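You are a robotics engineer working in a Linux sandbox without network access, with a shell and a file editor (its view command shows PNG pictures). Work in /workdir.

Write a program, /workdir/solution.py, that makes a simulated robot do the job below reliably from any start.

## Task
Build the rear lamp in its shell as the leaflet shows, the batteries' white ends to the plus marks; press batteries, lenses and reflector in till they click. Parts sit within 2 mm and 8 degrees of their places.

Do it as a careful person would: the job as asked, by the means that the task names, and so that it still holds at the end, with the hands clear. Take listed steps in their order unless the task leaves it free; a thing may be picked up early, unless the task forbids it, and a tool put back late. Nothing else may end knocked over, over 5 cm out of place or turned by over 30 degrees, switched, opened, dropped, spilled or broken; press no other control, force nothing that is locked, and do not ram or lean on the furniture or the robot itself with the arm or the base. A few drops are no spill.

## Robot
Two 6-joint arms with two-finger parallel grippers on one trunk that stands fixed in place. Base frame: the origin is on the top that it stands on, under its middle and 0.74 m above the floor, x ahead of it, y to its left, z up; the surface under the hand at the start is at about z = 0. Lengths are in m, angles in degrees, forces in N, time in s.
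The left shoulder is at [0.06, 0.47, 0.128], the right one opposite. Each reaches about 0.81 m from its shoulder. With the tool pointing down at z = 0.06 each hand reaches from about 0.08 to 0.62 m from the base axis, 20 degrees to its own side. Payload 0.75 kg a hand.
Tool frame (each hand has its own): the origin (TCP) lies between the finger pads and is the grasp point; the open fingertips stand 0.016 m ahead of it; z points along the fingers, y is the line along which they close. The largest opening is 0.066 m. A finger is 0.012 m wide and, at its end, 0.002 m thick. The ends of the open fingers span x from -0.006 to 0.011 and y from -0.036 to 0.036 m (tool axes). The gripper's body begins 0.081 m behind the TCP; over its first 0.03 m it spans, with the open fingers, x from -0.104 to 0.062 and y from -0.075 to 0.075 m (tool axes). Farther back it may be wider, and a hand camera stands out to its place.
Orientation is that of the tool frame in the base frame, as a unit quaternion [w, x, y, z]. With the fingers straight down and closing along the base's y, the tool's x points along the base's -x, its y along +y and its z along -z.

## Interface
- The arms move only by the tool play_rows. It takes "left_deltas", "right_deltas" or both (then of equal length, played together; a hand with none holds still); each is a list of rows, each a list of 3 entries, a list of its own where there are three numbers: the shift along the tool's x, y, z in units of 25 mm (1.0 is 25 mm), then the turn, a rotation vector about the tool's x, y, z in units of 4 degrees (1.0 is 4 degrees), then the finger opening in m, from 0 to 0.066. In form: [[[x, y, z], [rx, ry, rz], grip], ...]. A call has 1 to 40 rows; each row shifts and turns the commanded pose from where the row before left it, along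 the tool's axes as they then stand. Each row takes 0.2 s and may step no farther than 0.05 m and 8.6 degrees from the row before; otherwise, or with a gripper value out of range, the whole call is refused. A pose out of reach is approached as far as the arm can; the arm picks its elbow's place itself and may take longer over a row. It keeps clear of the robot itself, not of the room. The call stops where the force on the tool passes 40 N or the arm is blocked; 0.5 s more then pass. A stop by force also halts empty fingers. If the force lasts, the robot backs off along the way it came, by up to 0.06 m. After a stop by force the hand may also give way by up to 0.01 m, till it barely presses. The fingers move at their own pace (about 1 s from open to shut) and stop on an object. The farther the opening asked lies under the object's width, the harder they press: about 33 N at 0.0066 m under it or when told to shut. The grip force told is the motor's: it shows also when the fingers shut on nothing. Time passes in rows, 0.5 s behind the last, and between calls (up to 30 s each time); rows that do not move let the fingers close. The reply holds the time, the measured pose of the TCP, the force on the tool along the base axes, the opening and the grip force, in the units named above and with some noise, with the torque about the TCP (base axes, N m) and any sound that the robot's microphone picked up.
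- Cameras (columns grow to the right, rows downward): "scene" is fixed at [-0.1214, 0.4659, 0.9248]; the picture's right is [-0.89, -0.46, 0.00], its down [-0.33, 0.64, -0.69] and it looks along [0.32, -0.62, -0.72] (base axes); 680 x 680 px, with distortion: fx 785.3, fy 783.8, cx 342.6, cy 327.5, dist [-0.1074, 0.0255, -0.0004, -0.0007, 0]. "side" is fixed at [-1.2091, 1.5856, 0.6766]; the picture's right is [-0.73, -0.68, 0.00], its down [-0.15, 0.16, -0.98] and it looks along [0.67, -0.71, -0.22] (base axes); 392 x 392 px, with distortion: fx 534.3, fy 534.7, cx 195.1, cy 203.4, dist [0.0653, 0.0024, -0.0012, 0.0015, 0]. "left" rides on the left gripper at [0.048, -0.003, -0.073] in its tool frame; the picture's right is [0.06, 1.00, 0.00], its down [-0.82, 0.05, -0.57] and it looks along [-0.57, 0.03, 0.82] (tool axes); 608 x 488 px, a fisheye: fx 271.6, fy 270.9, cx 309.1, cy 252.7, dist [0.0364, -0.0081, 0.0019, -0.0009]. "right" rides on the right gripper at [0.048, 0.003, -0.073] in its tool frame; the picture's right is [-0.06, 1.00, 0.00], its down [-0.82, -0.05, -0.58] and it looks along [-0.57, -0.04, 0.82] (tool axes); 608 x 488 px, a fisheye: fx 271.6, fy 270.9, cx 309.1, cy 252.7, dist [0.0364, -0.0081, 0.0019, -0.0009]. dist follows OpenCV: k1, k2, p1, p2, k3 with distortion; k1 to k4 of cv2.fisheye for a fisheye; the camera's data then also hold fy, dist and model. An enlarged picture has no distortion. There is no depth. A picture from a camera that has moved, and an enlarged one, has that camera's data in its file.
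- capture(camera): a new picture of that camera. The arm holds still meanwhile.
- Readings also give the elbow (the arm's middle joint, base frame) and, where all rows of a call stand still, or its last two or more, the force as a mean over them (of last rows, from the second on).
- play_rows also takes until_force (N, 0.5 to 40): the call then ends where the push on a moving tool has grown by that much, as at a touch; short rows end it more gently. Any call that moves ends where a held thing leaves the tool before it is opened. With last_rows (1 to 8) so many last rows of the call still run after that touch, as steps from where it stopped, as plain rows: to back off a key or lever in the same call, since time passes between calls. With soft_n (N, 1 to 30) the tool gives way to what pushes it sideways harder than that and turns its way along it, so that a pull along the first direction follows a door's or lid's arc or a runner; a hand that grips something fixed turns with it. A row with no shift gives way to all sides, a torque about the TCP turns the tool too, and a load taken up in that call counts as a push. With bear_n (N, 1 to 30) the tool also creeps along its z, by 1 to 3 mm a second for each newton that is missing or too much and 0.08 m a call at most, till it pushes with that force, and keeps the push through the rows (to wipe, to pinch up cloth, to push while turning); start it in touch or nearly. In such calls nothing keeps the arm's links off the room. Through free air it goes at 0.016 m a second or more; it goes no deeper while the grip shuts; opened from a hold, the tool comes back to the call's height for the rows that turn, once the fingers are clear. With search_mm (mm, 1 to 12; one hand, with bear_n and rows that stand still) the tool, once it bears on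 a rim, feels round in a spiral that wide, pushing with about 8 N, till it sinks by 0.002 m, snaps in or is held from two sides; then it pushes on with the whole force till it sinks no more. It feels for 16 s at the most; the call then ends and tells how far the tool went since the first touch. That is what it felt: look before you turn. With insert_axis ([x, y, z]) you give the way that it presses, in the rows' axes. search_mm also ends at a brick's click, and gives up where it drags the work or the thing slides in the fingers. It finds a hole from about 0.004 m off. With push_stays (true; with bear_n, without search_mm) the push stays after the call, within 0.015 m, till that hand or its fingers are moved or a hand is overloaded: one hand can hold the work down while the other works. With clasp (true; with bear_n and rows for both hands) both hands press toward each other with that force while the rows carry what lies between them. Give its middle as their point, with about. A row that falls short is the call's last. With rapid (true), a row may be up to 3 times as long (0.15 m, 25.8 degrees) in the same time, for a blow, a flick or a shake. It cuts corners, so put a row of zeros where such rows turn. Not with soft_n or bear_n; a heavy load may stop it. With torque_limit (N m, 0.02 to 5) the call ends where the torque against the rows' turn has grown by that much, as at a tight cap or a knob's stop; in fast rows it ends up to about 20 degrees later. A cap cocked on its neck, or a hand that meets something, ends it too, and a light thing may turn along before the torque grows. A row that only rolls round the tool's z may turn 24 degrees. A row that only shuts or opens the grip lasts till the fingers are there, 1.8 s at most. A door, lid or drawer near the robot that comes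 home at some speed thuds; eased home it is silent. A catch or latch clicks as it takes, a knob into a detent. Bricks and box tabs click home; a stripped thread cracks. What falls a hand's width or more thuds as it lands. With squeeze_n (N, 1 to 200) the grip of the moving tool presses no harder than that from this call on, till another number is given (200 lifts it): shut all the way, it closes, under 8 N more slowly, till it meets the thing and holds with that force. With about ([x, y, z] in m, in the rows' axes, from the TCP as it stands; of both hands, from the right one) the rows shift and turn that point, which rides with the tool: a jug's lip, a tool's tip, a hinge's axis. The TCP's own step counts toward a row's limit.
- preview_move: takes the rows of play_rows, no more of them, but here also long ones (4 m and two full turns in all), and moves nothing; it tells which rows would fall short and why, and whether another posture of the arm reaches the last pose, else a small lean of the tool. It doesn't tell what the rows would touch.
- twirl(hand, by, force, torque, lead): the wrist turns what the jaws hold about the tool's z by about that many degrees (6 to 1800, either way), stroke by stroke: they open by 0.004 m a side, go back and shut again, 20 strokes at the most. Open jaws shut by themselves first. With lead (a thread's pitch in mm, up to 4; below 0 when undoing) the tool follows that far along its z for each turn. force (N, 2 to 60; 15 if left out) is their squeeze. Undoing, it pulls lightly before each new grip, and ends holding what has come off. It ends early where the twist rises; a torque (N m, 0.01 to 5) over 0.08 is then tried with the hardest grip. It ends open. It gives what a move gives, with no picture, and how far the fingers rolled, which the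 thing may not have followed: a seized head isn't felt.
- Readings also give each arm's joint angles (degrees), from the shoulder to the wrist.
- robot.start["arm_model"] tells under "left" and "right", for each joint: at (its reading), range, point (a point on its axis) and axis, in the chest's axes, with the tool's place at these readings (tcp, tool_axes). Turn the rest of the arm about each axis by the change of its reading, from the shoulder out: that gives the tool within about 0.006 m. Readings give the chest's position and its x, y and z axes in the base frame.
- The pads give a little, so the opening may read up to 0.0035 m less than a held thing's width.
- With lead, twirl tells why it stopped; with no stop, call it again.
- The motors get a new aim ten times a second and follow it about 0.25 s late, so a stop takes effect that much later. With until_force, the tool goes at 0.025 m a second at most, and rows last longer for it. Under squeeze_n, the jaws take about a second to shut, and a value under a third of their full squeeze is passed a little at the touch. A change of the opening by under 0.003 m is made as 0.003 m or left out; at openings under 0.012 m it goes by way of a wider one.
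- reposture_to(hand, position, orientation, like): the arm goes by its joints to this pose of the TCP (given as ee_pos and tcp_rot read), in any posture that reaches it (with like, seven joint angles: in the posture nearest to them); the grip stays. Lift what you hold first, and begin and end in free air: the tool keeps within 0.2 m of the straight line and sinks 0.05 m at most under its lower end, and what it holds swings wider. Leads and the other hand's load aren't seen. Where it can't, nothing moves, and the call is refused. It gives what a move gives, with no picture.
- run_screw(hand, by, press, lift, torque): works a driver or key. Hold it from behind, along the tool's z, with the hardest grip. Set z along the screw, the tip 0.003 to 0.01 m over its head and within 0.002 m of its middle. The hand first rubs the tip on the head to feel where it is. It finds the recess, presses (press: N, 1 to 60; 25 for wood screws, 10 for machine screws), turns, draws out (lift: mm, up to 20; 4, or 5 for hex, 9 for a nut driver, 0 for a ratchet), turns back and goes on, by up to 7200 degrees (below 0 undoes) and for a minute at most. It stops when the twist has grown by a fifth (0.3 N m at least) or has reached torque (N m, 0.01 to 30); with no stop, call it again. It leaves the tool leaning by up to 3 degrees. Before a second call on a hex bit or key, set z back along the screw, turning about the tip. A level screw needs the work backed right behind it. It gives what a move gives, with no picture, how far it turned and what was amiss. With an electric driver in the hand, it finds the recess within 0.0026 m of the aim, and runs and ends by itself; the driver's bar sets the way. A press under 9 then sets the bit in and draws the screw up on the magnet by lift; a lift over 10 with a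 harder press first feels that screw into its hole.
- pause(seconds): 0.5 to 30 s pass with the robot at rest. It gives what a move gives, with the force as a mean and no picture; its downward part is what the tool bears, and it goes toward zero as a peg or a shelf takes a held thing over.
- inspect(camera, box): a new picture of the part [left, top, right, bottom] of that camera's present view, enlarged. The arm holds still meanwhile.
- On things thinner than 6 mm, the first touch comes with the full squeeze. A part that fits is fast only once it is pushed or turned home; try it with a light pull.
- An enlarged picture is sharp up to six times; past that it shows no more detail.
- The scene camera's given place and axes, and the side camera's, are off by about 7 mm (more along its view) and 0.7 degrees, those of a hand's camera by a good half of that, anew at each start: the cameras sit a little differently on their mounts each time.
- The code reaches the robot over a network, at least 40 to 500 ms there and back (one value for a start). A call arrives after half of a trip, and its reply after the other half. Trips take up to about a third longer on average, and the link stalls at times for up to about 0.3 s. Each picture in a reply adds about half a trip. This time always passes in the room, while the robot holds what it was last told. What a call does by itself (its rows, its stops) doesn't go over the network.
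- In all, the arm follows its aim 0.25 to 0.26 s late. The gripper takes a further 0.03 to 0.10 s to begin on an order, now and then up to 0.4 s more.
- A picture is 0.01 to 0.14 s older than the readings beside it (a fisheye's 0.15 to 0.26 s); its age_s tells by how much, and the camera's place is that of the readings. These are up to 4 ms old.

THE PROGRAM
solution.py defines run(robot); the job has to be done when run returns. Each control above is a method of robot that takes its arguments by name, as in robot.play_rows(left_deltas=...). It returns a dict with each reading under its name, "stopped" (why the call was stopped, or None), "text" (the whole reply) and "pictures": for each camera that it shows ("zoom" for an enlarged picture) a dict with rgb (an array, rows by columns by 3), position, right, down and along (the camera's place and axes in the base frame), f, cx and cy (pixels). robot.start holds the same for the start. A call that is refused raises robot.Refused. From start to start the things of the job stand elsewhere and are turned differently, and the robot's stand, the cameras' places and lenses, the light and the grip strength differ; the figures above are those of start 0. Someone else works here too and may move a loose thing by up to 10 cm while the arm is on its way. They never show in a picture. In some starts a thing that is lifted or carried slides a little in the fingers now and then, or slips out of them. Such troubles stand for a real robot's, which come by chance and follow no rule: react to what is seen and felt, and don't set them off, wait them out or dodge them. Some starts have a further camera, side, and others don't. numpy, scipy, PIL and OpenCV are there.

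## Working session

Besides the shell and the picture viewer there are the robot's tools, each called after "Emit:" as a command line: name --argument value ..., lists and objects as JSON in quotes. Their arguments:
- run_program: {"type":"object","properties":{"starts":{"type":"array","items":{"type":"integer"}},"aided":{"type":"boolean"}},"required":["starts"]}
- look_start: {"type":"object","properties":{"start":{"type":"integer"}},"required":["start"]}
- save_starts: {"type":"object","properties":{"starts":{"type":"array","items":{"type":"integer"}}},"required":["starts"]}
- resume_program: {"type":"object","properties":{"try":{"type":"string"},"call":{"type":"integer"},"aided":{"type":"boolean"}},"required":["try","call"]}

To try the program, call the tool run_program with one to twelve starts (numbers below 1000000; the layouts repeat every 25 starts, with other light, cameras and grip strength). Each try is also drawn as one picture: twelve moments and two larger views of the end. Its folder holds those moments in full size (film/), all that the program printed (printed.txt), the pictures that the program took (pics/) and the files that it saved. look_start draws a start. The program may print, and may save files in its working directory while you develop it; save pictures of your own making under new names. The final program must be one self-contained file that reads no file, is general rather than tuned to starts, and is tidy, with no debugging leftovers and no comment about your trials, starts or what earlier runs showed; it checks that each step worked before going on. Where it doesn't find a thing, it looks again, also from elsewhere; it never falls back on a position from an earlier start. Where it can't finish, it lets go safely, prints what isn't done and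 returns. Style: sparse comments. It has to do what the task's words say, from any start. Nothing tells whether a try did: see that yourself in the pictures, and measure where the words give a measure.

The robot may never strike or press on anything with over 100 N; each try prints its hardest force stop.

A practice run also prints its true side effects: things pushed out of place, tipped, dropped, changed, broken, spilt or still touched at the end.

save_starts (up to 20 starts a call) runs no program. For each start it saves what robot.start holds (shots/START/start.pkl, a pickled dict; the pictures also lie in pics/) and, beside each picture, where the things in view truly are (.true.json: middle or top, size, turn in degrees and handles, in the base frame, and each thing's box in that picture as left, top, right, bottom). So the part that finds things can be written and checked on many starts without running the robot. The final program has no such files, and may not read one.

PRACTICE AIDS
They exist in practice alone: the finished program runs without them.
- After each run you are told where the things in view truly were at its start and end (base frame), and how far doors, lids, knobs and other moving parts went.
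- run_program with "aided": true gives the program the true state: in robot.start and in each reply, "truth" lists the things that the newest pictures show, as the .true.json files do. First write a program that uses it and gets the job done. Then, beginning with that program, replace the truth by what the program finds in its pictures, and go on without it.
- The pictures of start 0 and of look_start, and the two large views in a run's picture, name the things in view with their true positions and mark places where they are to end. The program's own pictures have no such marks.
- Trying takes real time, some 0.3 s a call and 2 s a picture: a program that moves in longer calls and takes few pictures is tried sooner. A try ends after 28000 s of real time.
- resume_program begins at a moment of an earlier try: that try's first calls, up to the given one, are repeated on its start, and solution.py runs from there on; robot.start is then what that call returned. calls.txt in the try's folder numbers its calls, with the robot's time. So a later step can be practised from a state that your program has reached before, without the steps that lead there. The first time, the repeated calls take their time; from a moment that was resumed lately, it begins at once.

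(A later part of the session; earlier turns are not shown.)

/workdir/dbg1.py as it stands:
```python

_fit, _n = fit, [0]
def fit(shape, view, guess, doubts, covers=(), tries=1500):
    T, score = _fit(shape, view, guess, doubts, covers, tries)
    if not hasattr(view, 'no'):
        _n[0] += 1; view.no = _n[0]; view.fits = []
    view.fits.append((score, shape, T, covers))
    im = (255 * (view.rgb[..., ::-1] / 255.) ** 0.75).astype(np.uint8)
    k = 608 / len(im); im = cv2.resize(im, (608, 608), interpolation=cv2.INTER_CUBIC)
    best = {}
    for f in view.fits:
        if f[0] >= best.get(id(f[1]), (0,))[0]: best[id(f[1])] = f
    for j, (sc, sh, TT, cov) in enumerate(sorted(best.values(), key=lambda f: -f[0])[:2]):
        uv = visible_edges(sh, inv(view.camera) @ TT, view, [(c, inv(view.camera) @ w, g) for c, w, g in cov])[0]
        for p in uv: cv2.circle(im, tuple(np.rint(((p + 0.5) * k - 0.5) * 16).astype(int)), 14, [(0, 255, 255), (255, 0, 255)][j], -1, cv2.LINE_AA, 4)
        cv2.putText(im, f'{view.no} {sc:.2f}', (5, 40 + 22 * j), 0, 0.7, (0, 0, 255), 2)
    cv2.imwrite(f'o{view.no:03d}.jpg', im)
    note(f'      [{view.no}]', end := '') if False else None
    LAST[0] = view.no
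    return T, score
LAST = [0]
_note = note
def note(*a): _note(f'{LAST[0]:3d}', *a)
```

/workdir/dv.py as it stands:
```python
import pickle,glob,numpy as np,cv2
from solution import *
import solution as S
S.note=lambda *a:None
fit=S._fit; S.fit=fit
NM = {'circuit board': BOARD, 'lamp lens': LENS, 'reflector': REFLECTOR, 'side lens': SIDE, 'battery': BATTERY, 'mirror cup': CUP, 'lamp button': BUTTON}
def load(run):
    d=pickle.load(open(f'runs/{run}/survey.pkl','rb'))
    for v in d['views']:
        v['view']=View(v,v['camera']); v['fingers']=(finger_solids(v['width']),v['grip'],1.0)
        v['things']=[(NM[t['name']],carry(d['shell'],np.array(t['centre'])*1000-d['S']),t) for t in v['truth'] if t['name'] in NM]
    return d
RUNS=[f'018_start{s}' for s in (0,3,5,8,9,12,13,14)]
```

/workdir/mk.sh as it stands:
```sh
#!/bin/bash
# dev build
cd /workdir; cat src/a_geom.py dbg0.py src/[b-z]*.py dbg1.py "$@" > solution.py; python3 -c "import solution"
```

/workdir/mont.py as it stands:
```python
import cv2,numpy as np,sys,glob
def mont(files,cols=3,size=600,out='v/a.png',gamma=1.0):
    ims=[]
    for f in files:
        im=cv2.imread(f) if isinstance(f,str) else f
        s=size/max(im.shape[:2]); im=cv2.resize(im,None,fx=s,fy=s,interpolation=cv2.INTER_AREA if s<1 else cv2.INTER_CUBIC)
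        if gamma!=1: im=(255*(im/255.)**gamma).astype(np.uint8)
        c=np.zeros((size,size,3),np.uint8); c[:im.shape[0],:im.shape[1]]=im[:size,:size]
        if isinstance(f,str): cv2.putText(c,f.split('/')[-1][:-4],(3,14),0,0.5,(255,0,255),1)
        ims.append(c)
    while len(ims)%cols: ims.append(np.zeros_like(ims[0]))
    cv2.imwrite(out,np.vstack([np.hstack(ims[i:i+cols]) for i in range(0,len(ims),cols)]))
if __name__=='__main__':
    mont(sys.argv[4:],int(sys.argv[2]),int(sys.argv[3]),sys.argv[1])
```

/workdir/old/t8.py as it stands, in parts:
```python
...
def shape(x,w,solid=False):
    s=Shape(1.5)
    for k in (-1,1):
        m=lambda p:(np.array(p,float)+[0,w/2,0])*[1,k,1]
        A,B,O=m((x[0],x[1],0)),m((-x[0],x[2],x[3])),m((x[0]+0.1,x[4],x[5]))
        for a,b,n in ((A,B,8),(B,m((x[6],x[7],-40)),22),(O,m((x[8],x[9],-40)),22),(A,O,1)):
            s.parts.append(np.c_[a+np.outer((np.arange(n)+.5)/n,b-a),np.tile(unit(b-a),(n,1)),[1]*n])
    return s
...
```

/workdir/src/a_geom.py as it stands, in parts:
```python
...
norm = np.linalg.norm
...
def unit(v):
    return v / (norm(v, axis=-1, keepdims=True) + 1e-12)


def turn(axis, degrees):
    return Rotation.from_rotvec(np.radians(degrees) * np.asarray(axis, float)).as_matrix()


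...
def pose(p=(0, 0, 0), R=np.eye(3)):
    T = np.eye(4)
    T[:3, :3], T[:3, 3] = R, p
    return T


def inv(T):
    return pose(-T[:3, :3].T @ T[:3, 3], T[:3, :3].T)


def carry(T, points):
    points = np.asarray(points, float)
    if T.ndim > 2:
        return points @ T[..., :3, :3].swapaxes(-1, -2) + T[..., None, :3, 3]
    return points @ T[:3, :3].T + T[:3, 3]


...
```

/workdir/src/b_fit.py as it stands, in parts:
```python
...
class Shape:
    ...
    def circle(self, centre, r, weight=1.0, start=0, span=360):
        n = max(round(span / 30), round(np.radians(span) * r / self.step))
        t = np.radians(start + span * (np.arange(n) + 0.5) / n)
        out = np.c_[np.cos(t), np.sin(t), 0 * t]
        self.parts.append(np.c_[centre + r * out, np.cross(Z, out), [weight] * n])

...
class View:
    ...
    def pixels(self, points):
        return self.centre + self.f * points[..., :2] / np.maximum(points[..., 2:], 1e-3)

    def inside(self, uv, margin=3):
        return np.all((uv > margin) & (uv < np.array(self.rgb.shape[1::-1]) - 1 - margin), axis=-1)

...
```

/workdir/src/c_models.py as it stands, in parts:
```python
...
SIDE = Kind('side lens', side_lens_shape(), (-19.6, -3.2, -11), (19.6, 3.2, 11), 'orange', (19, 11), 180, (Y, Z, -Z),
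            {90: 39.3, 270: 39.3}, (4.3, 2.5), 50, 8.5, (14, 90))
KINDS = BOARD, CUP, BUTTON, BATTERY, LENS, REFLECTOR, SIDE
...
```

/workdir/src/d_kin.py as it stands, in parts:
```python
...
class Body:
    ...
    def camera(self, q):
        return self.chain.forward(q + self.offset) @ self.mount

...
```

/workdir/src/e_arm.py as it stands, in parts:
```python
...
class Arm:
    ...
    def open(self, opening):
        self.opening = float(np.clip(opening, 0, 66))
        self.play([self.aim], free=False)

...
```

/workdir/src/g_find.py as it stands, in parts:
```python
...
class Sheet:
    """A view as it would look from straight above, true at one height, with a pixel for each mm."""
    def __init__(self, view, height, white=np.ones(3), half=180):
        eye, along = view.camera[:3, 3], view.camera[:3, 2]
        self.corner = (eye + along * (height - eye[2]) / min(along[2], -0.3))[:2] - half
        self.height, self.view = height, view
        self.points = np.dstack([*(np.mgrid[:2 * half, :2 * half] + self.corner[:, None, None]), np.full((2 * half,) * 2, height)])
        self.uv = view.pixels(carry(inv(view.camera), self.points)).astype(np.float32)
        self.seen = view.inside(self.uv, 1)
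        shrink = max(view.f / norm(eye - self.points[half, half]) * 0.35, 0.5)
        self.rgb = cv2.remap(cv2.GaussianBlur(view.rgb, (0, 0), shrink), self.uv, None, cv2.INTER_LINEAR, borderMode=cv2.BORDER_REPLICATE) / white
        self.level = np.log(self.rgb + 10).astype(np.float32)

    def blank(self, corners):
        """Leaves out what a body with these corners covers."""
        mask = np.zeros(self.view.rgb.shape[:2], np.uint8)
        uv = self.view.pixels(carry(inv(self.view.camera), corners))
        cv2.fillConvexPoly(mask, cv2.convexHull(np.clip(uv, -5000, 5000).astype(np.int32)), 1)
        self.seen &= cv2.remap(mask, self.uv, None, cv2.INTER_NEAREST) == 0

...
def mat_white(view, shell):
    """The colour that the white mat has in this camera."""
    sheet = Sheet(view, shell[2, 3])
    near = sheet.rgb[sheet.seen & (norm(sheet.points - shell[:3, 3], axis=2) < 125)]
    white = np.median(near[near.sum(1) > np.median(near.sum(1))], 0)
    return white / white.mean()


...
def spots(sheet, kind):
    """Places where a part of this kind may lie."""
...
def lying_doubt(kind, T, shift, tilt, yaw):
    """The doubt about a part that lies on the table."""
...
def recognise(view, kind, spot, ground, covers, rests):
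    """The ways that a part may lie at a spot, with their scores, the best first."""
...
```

```bash
cd /workdir; ./mk.sh; cat x4.py; cat > u10.py <<'EOF'
from dv import *
import collections,time,sys
from multiprocessing import Pool
def one(run):
    d=load(run); white=mat_white(d['views'][0]['view'],d['shell']); best={}; seen=collections.defaultdict(list)
    for i,v in enumerate(d['views']):
        for k,P,t in v['things']: best.setdefault((k.name,tuple(t['centre'])),[]); seen[(k.name,tuple(t['centre']))].append(i)
        if v['tag']!='survey': continue
        sh=Sheet(v['view'],d['shell'][2,3]+7,white)
        sh.blank(carry(d['shell'],list(product((-30,30),(-69,69),(0,12)))))
        for k in KINDS:
            for sp in spots(sh,k):
                hit=[(k.name,tuple(t['centre'])) for kk,P,t in v['things'] if kk is k and norm((P-sp[1])[:2])<14]
                if hit: best[hit[0]].append(round(float(sp[0]),2))
    return [(run,k,seen[k],[v['tag'] for v in d['views']].count('survey')) for k,b in best.items() if not b]
for r in Pool(2).map(one,RUNS):
    for x in r: print(x)
EOF
python3 u10.py
```

```text
NM = {'circuit board': BOARD, 'lamp lens': LENS, 'reflector': REFLECTOR, 'side lens': SIDE, 'battery': BATTERY, 'mirror cup': CUP, 'lamp button': BUTTON}
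def run(robot):
    import pickle
    job = Job(robot); arm = job.arm; out = []; th = {}
    def keep(v, tag):
        for t in TRUTH['now']: th[t['name'], tuple(t['centre'])] = t
        out.append(dict(tag=tag, rgb=v.rgb, f=v.f, cx=v.centre[0], cy=v.centre[1], camera=v.camera, grip=arm.grip, width=arm.width, truth=TRUTH['now']))
    try:
        park_left(robot); job.find_shell(); job.calibrate()
        for p in SURVEY: keep(job.overview(np.r_[p, 4]), 'survey')
        S = np.array([t for t in th.values() if t['name'] == 'lamp shell'][0]['centre']) * 1000 - 8 * Z
        for t in list(th.values()):
            if t['name'] in NM:
                k = NM[t['name']]; P = carry(job.body.shell, np.array(t['centre']) * 1000 - S)
                try:
                    for yaw in (None, 45, -45) if k is SIDE else (None,):
                        job.plan.gaze(P, 160 if k.high[0] > 40 else 135, 0, yaw)
                        keep(arm.look(around(P, max(k.high.max() + 8, 25))), (t['name'], P, t))
                except Trouble as e: print(t['name'], e)
    except Trouble as e: print('TROUBLE', e)
    pickle.dump(dict(views=out, shell=job.body.shell, S=S), open('survey.pkl', 'wb'))
('018_start0', ('button', (0.076, -0.182, 0.006)), [0, 1, 2, 3, 4, 5, 6, 7, 8, 9, 10, 11, 12, 13, 14, 15, 16, 17, 18, 19, 20, 21], 8)
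('018_start0', ('battery', (0.266, -0.29, 0.009)), [12, 13, 14, 15, 16, 17, 18, 19, 20, 21], 8)
('018_start5', ('side lens', (0.094, -0.117, 0.003)), [0, 1, 2, 3, 4, 5, 6, 7, 8, 9, 10, 11, 12, 13, 14, 15, 16, 17, 18, 19, 20], 8)
('018_start8', ('mirror cup', (0.396, 0.071, 0.005)), [0, 1, 2, 3, 4, 5, 6, 7, 8, 9, 10, 11, 12, 13, 14, 15, 16, 17, 18, 19, 20, 21], 8)
('018_start8', ('reflector', (0.108, -0.312, 0.011)), [0, 1, 2, 3, 4, 5, 6, 7, 8, 9, 10, 11, 12, 13, 14, 15, 16, 17, 18, 19, 20, 21], 8)
('018_start9', ('lamp lens', (0.086, -0.235, 0.011)), [0, 1, 2, 3, 4, 5, 6, 7, 8, 9, 10, 11, 12, 13, 14, 15, 16, 17, 18, 19, 20, 21], 8)
('018_start12', ('lamp lens', (0.115, -0.29, 0.011)), [0, 1, 2, 3, 4, 5, 6, 7, 8, 9, 10, 11, 12, 13, 14, 15, 16, 17, 18, 19, 20, 21], 8)
```

View /workdir/start0/pics/000_scene.png

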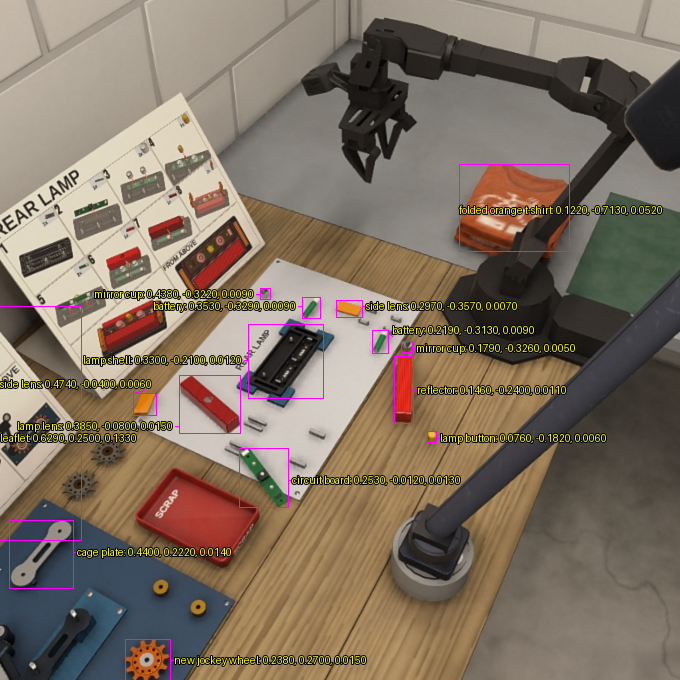

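```bash
cd /workdir; cat > u11.py <<'EOF'
from dv import *
import json
from mont import mont
# coverage map
ims=[]
allp=[]
for s in range(15):
    for t in json.load(open(glob.glob(f'shots/{s}/pics/*scene.true.json')[0])) if True else []:
        pass
    break
j=json.load(open(glob.glob(f'shots/0/pics/*scene.true.json')[0])); print(type(j), j.keys() if isinstance(j,dict) else j[0])
for s in range(15):
    th={}
    for f in glob.glob(f'shots/{s}/pics/*.true.json'):
        j=json.load(open(f)); j=j if isinstance(j,list) else j.get('things',j)
        for t in j: th[t['name'],tuple(t['centre'])]=t
    for t in th.values():
        if t['name'] in NM or t['name']=='lamp shell': allp.append((s,t['name'],*(np.array(t['centre'])*1000)))
pickle.dump(allp,open('allp.pkl','wb'))
for run in ('018_start9','018_start8'):
    d=load(run); im=np.zeros((700,800,3),np.float32); cnt=np.zeros((700,800))
    gx,gy=np.mgrid[600:-100:-1,250:-550:-1]; P=np.dstack([gx,gy,np.full(gx.shape,d['shell'][2,3])]).astype(float)
    for v in d['views']:
        if v['tag']!='survey': continue
        V=v['view']; uv=V.pixels(carry(inv(V.camera),P)).astype(np.float32); ok=V.inside(uv)
        im+=cv2.remap(V.rgb,uv,None,cv2.INTER_LINEAR)*ok[...,None]; cnt+=ok
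        print(V.camera[:3,3],V.camera[:3,2],V.rgb.shape,V.f)
    im=(im/np.maximum(cnt,1)[...,None]).astype(np.uint8)[...,::-1].copy()
    for s,n,x,y,z in allp: cv2.circle(im,(int(250-y),int(600-x)),3,(255,0,255) if n!='lamp shell' else (255,255,0),-1)
    ims.append(im)
mont(ims,2,800)
A=np.array([p[2:] for p in allp if p[1]!='lamp shell']); print(A.min(0),A.max(0))
A=np.array([p[2:] for p in allp if p[1]=='lamp shell']); print(A.min(0),A.max(0))
EOF
python3 u11.py
```

```text
<class 'dict'> dict_keys(['time_s', 'things'])
[ 275.65 -203.14  289.36] [ 0.42 -0.29 -0.86] (608, 608, 3) 428.4
[278.64  -9.29 290.14] [ 0.33 -0.38 -0.86] (608, 608, 3) 424.0
[126.21 -55.04 290.01] [ 0.49 -0.16 -0.86] (608, 608, 3) 456.8
[ 124.46 -239.46  293.48] [ 0.52 -0.02 -0.86] (608, 608, 3) 441.9
[ 234.53 -398.81  293.53] [ 0.52 -0.02 -0.85] (608, 608, 3) 438.0
[ 419.71 -399.76  290.18] [ 0.33 -0.37 -0.87] (608, 608, 3) 424.2
[ 422.05 -199.05  291.76] [ 0.33 -0.39 -0.86] (608, 608, 3) 426.7
[439.31 -77.79 282.46] [ 0.03 -0.28 -0.96] (608, 608, 3) 493.1
[ 281.94 -193.83  288.96] [ 0.34 -0.38 -0.86] (608, 608, 3) 422.5
[288.09  -4.12 286.87] [ 0.23 -0.46 -0.86] (608, 608, 3) 433.9
[130.71 -46.9  287.34] [ 0.42 -0.29 -0.86] (608, 608, 3) 425.5
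[ 125.01 -232.85  290.1 ] [ 0.48 -0.16 -0.86] (608, 608, 3) 457.4
[ 235.18 -390.31  288.68] [ 0.49 -0.15 -0.86] (608, 608, 3) 452.2
[ 423.69 -396.34  287.17] [ 0.32 -0.38 -0.87] (608, 608, 3) 420.9
[ 419.83 -196.92  286.42] [ 0.41 -0.28 -0.87] (608, 608, 3) 429.5
[340.07 -57.1  269.56] [ 0.63  0.32 -0.71] (608, 608, 3) 427.1
[  51. -503.    3.] [508.  71.  18.]
[ 330. -260.   12.] [ 330. -210.   12.]
```

View /workdir/v/a.png

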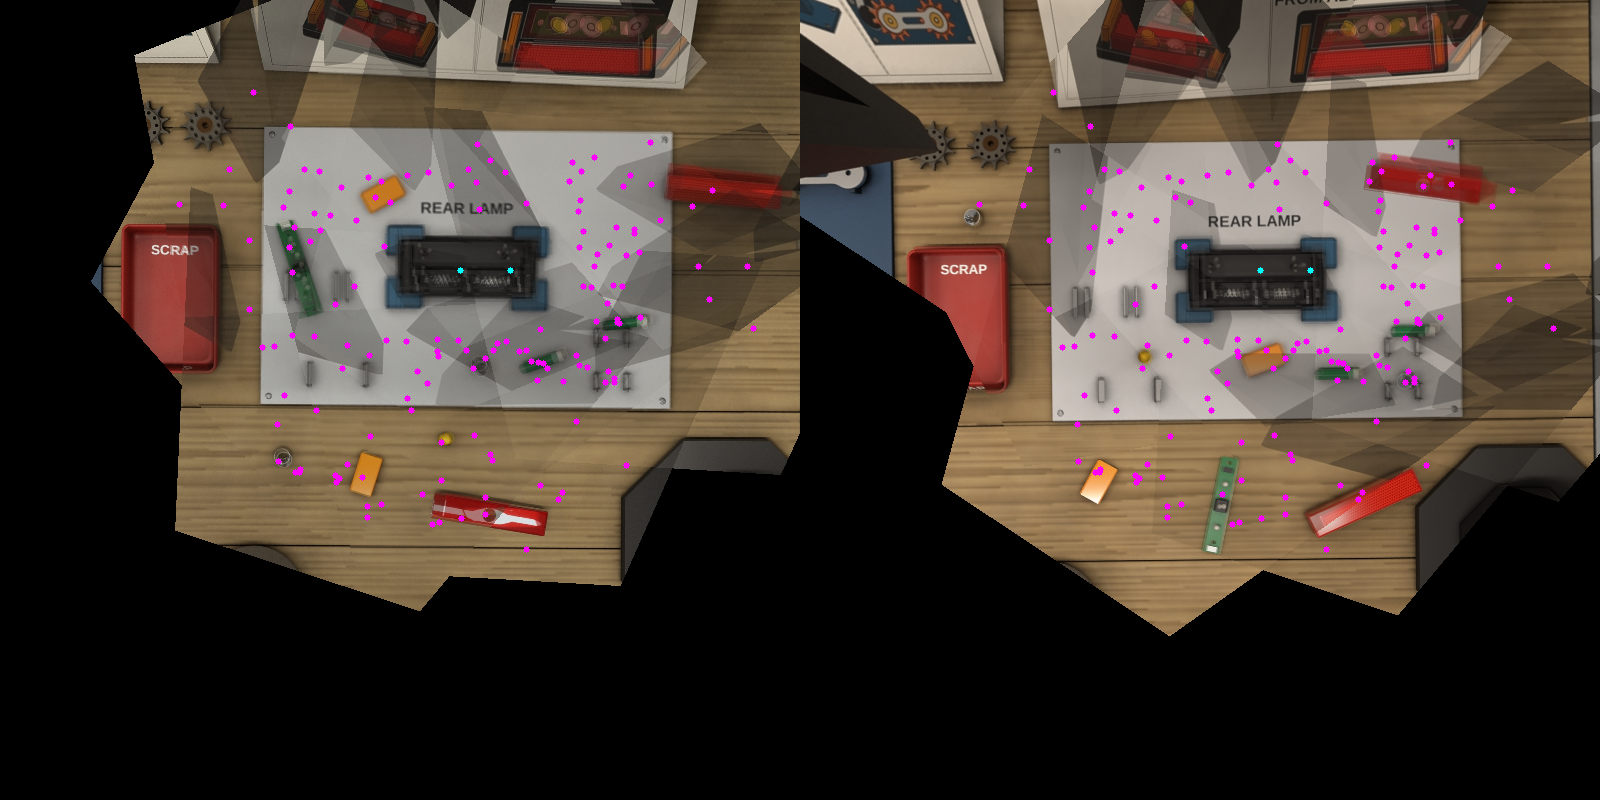

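```bash
cd /workdir; python3 - <<'EOF'
s=open('src/g_find.py').read()
s=s.replace("""        eye, along = view.camera[:3, 3], view.camera[:3, 2]
""","""        eye = view.camera[:3, 3]
        along = view.camera[:3, :3] @ unit(np.r_[np.array(view.rgb.shape[1::-1]) / 2 - view.centre, view.f])
""")
open('src/g_find.py','w').write(s)
EOF
./mk.sh; python3 u10.py; python3 u9.py
```

```text
('018_start0', ('battery', (0.266, -0.29, 0.009)), [12, 13, 14, 15, 16, 17, 18, 19, 20, 21], 8)
48.87940311431885
circuit board true [(0.41, 0.72), (0.67, 0.72), (0.74, 0.69), (0.74, 0.73), (0.76, 0.75), (0.77, 0.78), (0.78, 0.64), (0.78, 0.77)]
   false [(0.34, 0.56, [221.0, -161.0]), (0.26, 0.45, [246.0, -305.0]), (0.26, 0.39, [167.0, -190.0]), (0.24, 0.4, [280.0, -67.0]), (0.29, 0.33, [305.0, -37.0]), (0.21, 0.44, [244.0, -307.0]), (0.29, 0.31, [188.0, -186.0])]
mirror cup true [(0.47, 0.47), (0.56, 0.48), (0.6, 0.58), (0.67, 0.55), (0.69, 0.56), (0.7, 0.51), (0.72, 0.48), (0.72, 0.6), (0.72, 0.63)]
   false [(0.63, 0.92, [474.0, 110.0]), (0.62, 0.93, 'lamp lens'), (0.58, 0.88, 'lamp lens'), (0.59, 0.86, [474.0, 49.0]), (0.57, 0.89, 'lamp lens'), (0.56, 0.9, 'lamp lens'), (0.57, 0.88, [453.0, 56.0])]
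button true [(0.91, 0.79), (0.96, 0.66), (0.98, 0.65), (0.99, 0.63), (0.99, 0.65), (0.99, 0.67), (0.99, 0.74), (1.0, 0.42)]
   false [(0.34, 0.31, [253.0, -141.0]), (0.29, 0.32, 'side lens')]
battery true [(0, 0), (0.93, 0.78), (0.94, 0.71), (0.95, 0.8), (0.96, 0.7), (0.96, 0.83), (0.97, 0.69), (0.97, 0.74), (0.97, 0.78)]
   false [(0.68, 0.73, [306.0, -57.0]), (0.55, 0.78, [235.0, -182.0]), (0.58, 0.73, [248.0, -176.0]), (0.63, 0.64, [191.0, -190.0]), (0.82, 0.49, 'battery'), (0.49, 0.8, 'circuit board'), (0.5, 0.78, [349.0, -46.0])]
lamp lens true [(0.63, 0.8), (0.79, 0.75), (0.83, 0.78), (0.9, 0.75), (0.92, 0.77), (0.92, 0.77), (0.92, 0.84), (0.93, 0.85)]
   false [(0.78, 0.95, 'reflector'), (0.69, 0.99, 'reflector'), (0.72, 0.88, 'reflector'), (0.63, 1.0, 'reflector'), (0.61, 0.96, 'reflector'), (0.59, 0.98, 'reflector'), (0.59, 0.97, 'reflector')]
reflector true [(0.76, 0.71), (0.88, 0.82), (0.93, 0.68), (0.95, 0.87), (0.97, 0.69), (0.98, 0.66), (0.99, 0.82), (1.0, 0.78)]
   false [(0.86, 0.93, 'lamp lens'), (0.86, 0.92, 'lamp lens'), (0.76, 0.92, 'lamp lens'), (0.76, 0.92, 'lamp lens'), (0.76, 0.9, [522.0, -339.0]), (0.74, 0.9, 'lamp lens'), (0.8, 0.83, 'lamp lens')]
side lens true [(0.63, 0.63), (0.67, 0.6), (0.67, 0.64), (0.85, 0.78), (0.97, 0.56), (0.97, 0.7), (0.98, 0.56), (0.98, 0.59), (0.98, 0.65)]
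   false [(0.2, 0.57, 'side lens'), (0.2, 0.45, 'side lens'), (0.19, 0.45, 'side lens'), (0.19, 0.45, 'side lens'), (0.14, 0.45, 'side lens')]
```

```bash
cd /workdir; cat > u12.py <<'EOF'
from dv import *
from multiprocessing import Pool
def one(run):
    d=load(run); white=mat_white(d['views'][0]['view'],d['shell']); out=[]
    for i,v in enumerate(d['views']):
        if v['tag']=='survey' or v['tag'][0]!='side lens': continue
        _,P,t=v['tag']
        sh=Sheet(v['view'],d['shell'][2,3]+7,white,60)
        sp=spots(sh,SIDE)
        if not sp: out.append((run,i,'none')); continue
        f=recognise(v['view'],SIDE,sp[0],d['shell'][2,3]-1,[v['fingers']],SIDE.rests[:1])
        T=f[0][0]
        up=-np.array([np.cos(np.radians(t['yaw'])),np.sin(np.radians(t['yaw'])),0])
        if T[:3,2]@up<0: T=T@pose(R=turn(Y,180))
        sc=[fit(SIDE.shape,v['view'],T@pose(R=turn(Y,a)),lying_doubt(SIDE,T,0.4,1.5,0.5),[v['fingers']]) for a in (0,180)]
        out.append((run,i,t['tilt'],round(float(sp[0][0]),2),np.array([s[1] for s in sc]),'OK' if sc[0][1]>sc[1][1] else 'WRONG', round(float(sc[0][1]-sc[1][1]),3),v['view'].f,v['view'].rgb.shape[0],v['f']))
    return out
for r in Pool(2).map(one,RUNS):
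    for x in r: print(*x)
EOF
python3 u12.py
```

```text
018_start0 13 79 0.88 [0.75 0.62] OK 0.129 976.6 608 976.6
018_start0 14 79 0.93 [0.6 0.5] OK 0.101 719.6 608 719.6
018_start0 15 79 0.94 [0.61 0.51] OK 0.093 850.3 608 850.3
018_start0 17 90 0.99 [0.76 0.66] OK 0.096 764.8 608 764.8
018_start0 18 90 0.97 [0.76 0.72] OK 0.035 734.5 608 734.5
018_start0 19 90 0.99 [0.74 0.64] OK 0.107 719.6 608 719.6
018_start3 13 90 0.98 [0.75 0.54] OK 0.204 850.4620065789474 511 850.4620065789474
018_start3 14 90 0.98 [0.71 0.56] OK 0.152 843.3 608 843.3
018_start3 15 90 0.98 [0.76 0.56] OK 0.208 806.1 608 806.1
018_start3 17 90 0.99 [0.75 0.73] OK 0.024 849.7944078947368 498 849.7944078947368
018_start3 18 90 0.99 [0.69 0.62] OK 0.071 843.3 608 843.3
018_start3 19 90 0.99 [0.74 0.62] OK 0.117 850.9 608 850.9
018_start5 12 90 0.96 [0.65 0.6 ] OK 0.058 851.5 608 851.5
018_start5 13 90 0.97 [0.64 0.59] OK 0.041 720.0 608 720.0
018_start5 14 90 0.88 [0.73 0.68] OK 0.046 728.8 608 728.8
018_start5 16 90 0.97 [0.76 0.58] OK 0.186 779.3 608 779.3
018_start5 17 90 0.97 [0.79 0.63] OK 0.159 726.8 608 726.8
018_start5 18 90 0.98 [0.72 0.59] OK 0.133 734.1 608 734.1
018_start8 13 90 0.97 [0.7  0.64] OK 0.055 759.5 608 759.5
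018_start8 14 90 0.97 [0.74 0.59] OK 0.152 712.2 608 712.2
018_start8 15 90 0.97 [0.7  0.75] WRONG -0.053 721.6 608 721.6
018_start8 17 90 0.98 [0.72 0.69] OK 0.025 753.0 608 753.0
018_start8 18 90 0.98 [0.74 0.65] OK 0.089 749.6 608 749.6
018_start8 19 90 0.38 [0.88 0.68] OK 0.196 722.0 608 722.0
018_start9 13 90 0.97 [0.73 0.55] OK 0.181 741.5 608 741.5
018_start9 14 90 0.97 [0.7  0.47] OK 0.222 722.8 608 722.8
018_start9 15 90 0.97 [0.72 0.58] OK 0.141 719.2 608 719.2
018_start9 17 90 0.98 [0.78 0.57] OK 0.21 793.0 608 793.0
018_start9 18 90 0.98 [0.67 0.61] OK 0.054 727.6 608 727.6
018_start9 19 90 0.94 [0.81 0.61] OK 0.199 729.2 608 729.2
018_start12 13 90 0.99 [0.81 0.65] OK 0.153 819.6 608 819.6
018_start12 14 90 0.97 [0.73 0.56] OK 0.172 777.5 608 777.5
018_start12 15 90 0.98 [0.81 0.6 ] OK 0.212 799.7 608 799.7
018_start12 17 90 0.98 [0.79 0.57] OK 0.213 813.1 608 813.1
018_start12 18 90 0.98 [0.81 0.66] OK 0.147 785.4 608 785.4
018_start12 19 90 0.97 [0.74 0.64] OK 0.104 818.6 608 818.6
018_start13 13 90 0.99 [0.62 0.83] WRONG -0.207 850.0644736842105 508 850.0644736842105
018_start13 14 90 0.99 [0.68 0.79] WRONG -0.109 776.6 608 776.6
018_start13 15 90 0.98 [0.64 0.77] WRONG -0.13 800.2 608 800.2
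018_start13 17 90 1.0 [0.71 0.59] OK 0.12 849.8496710526316 502 849.8496710526316
018_start13 18 90 1.0 [0.76 0.6 ] OK 0.153 767.1 608 767.1
018_start13 19 90 0.98 [0.69 0.61] OK 0.077 774.3 608 774.3
018_start14 13 90 0.97 [0.74 0.69] OK 0.053 700.8 608 700.8
018_start14 14 90 0.97 [0.72 0.68] OK 0.036 685.2 608 685.2
018_start14 15 90 0.97 [0.71 0.65] OK 0.057 685.2 608 685.2
018_start14 17 90 0.97 [0.82 0.63] OK 0.192 800.7 608 800.7
018_start14 18 90 0.99 [0.77 0.63] OK 0.14 747.0 608 747.0
018_start14 19 90 0.97 [0.65 0.52] OK 0.132 887.6 608 887.6
```

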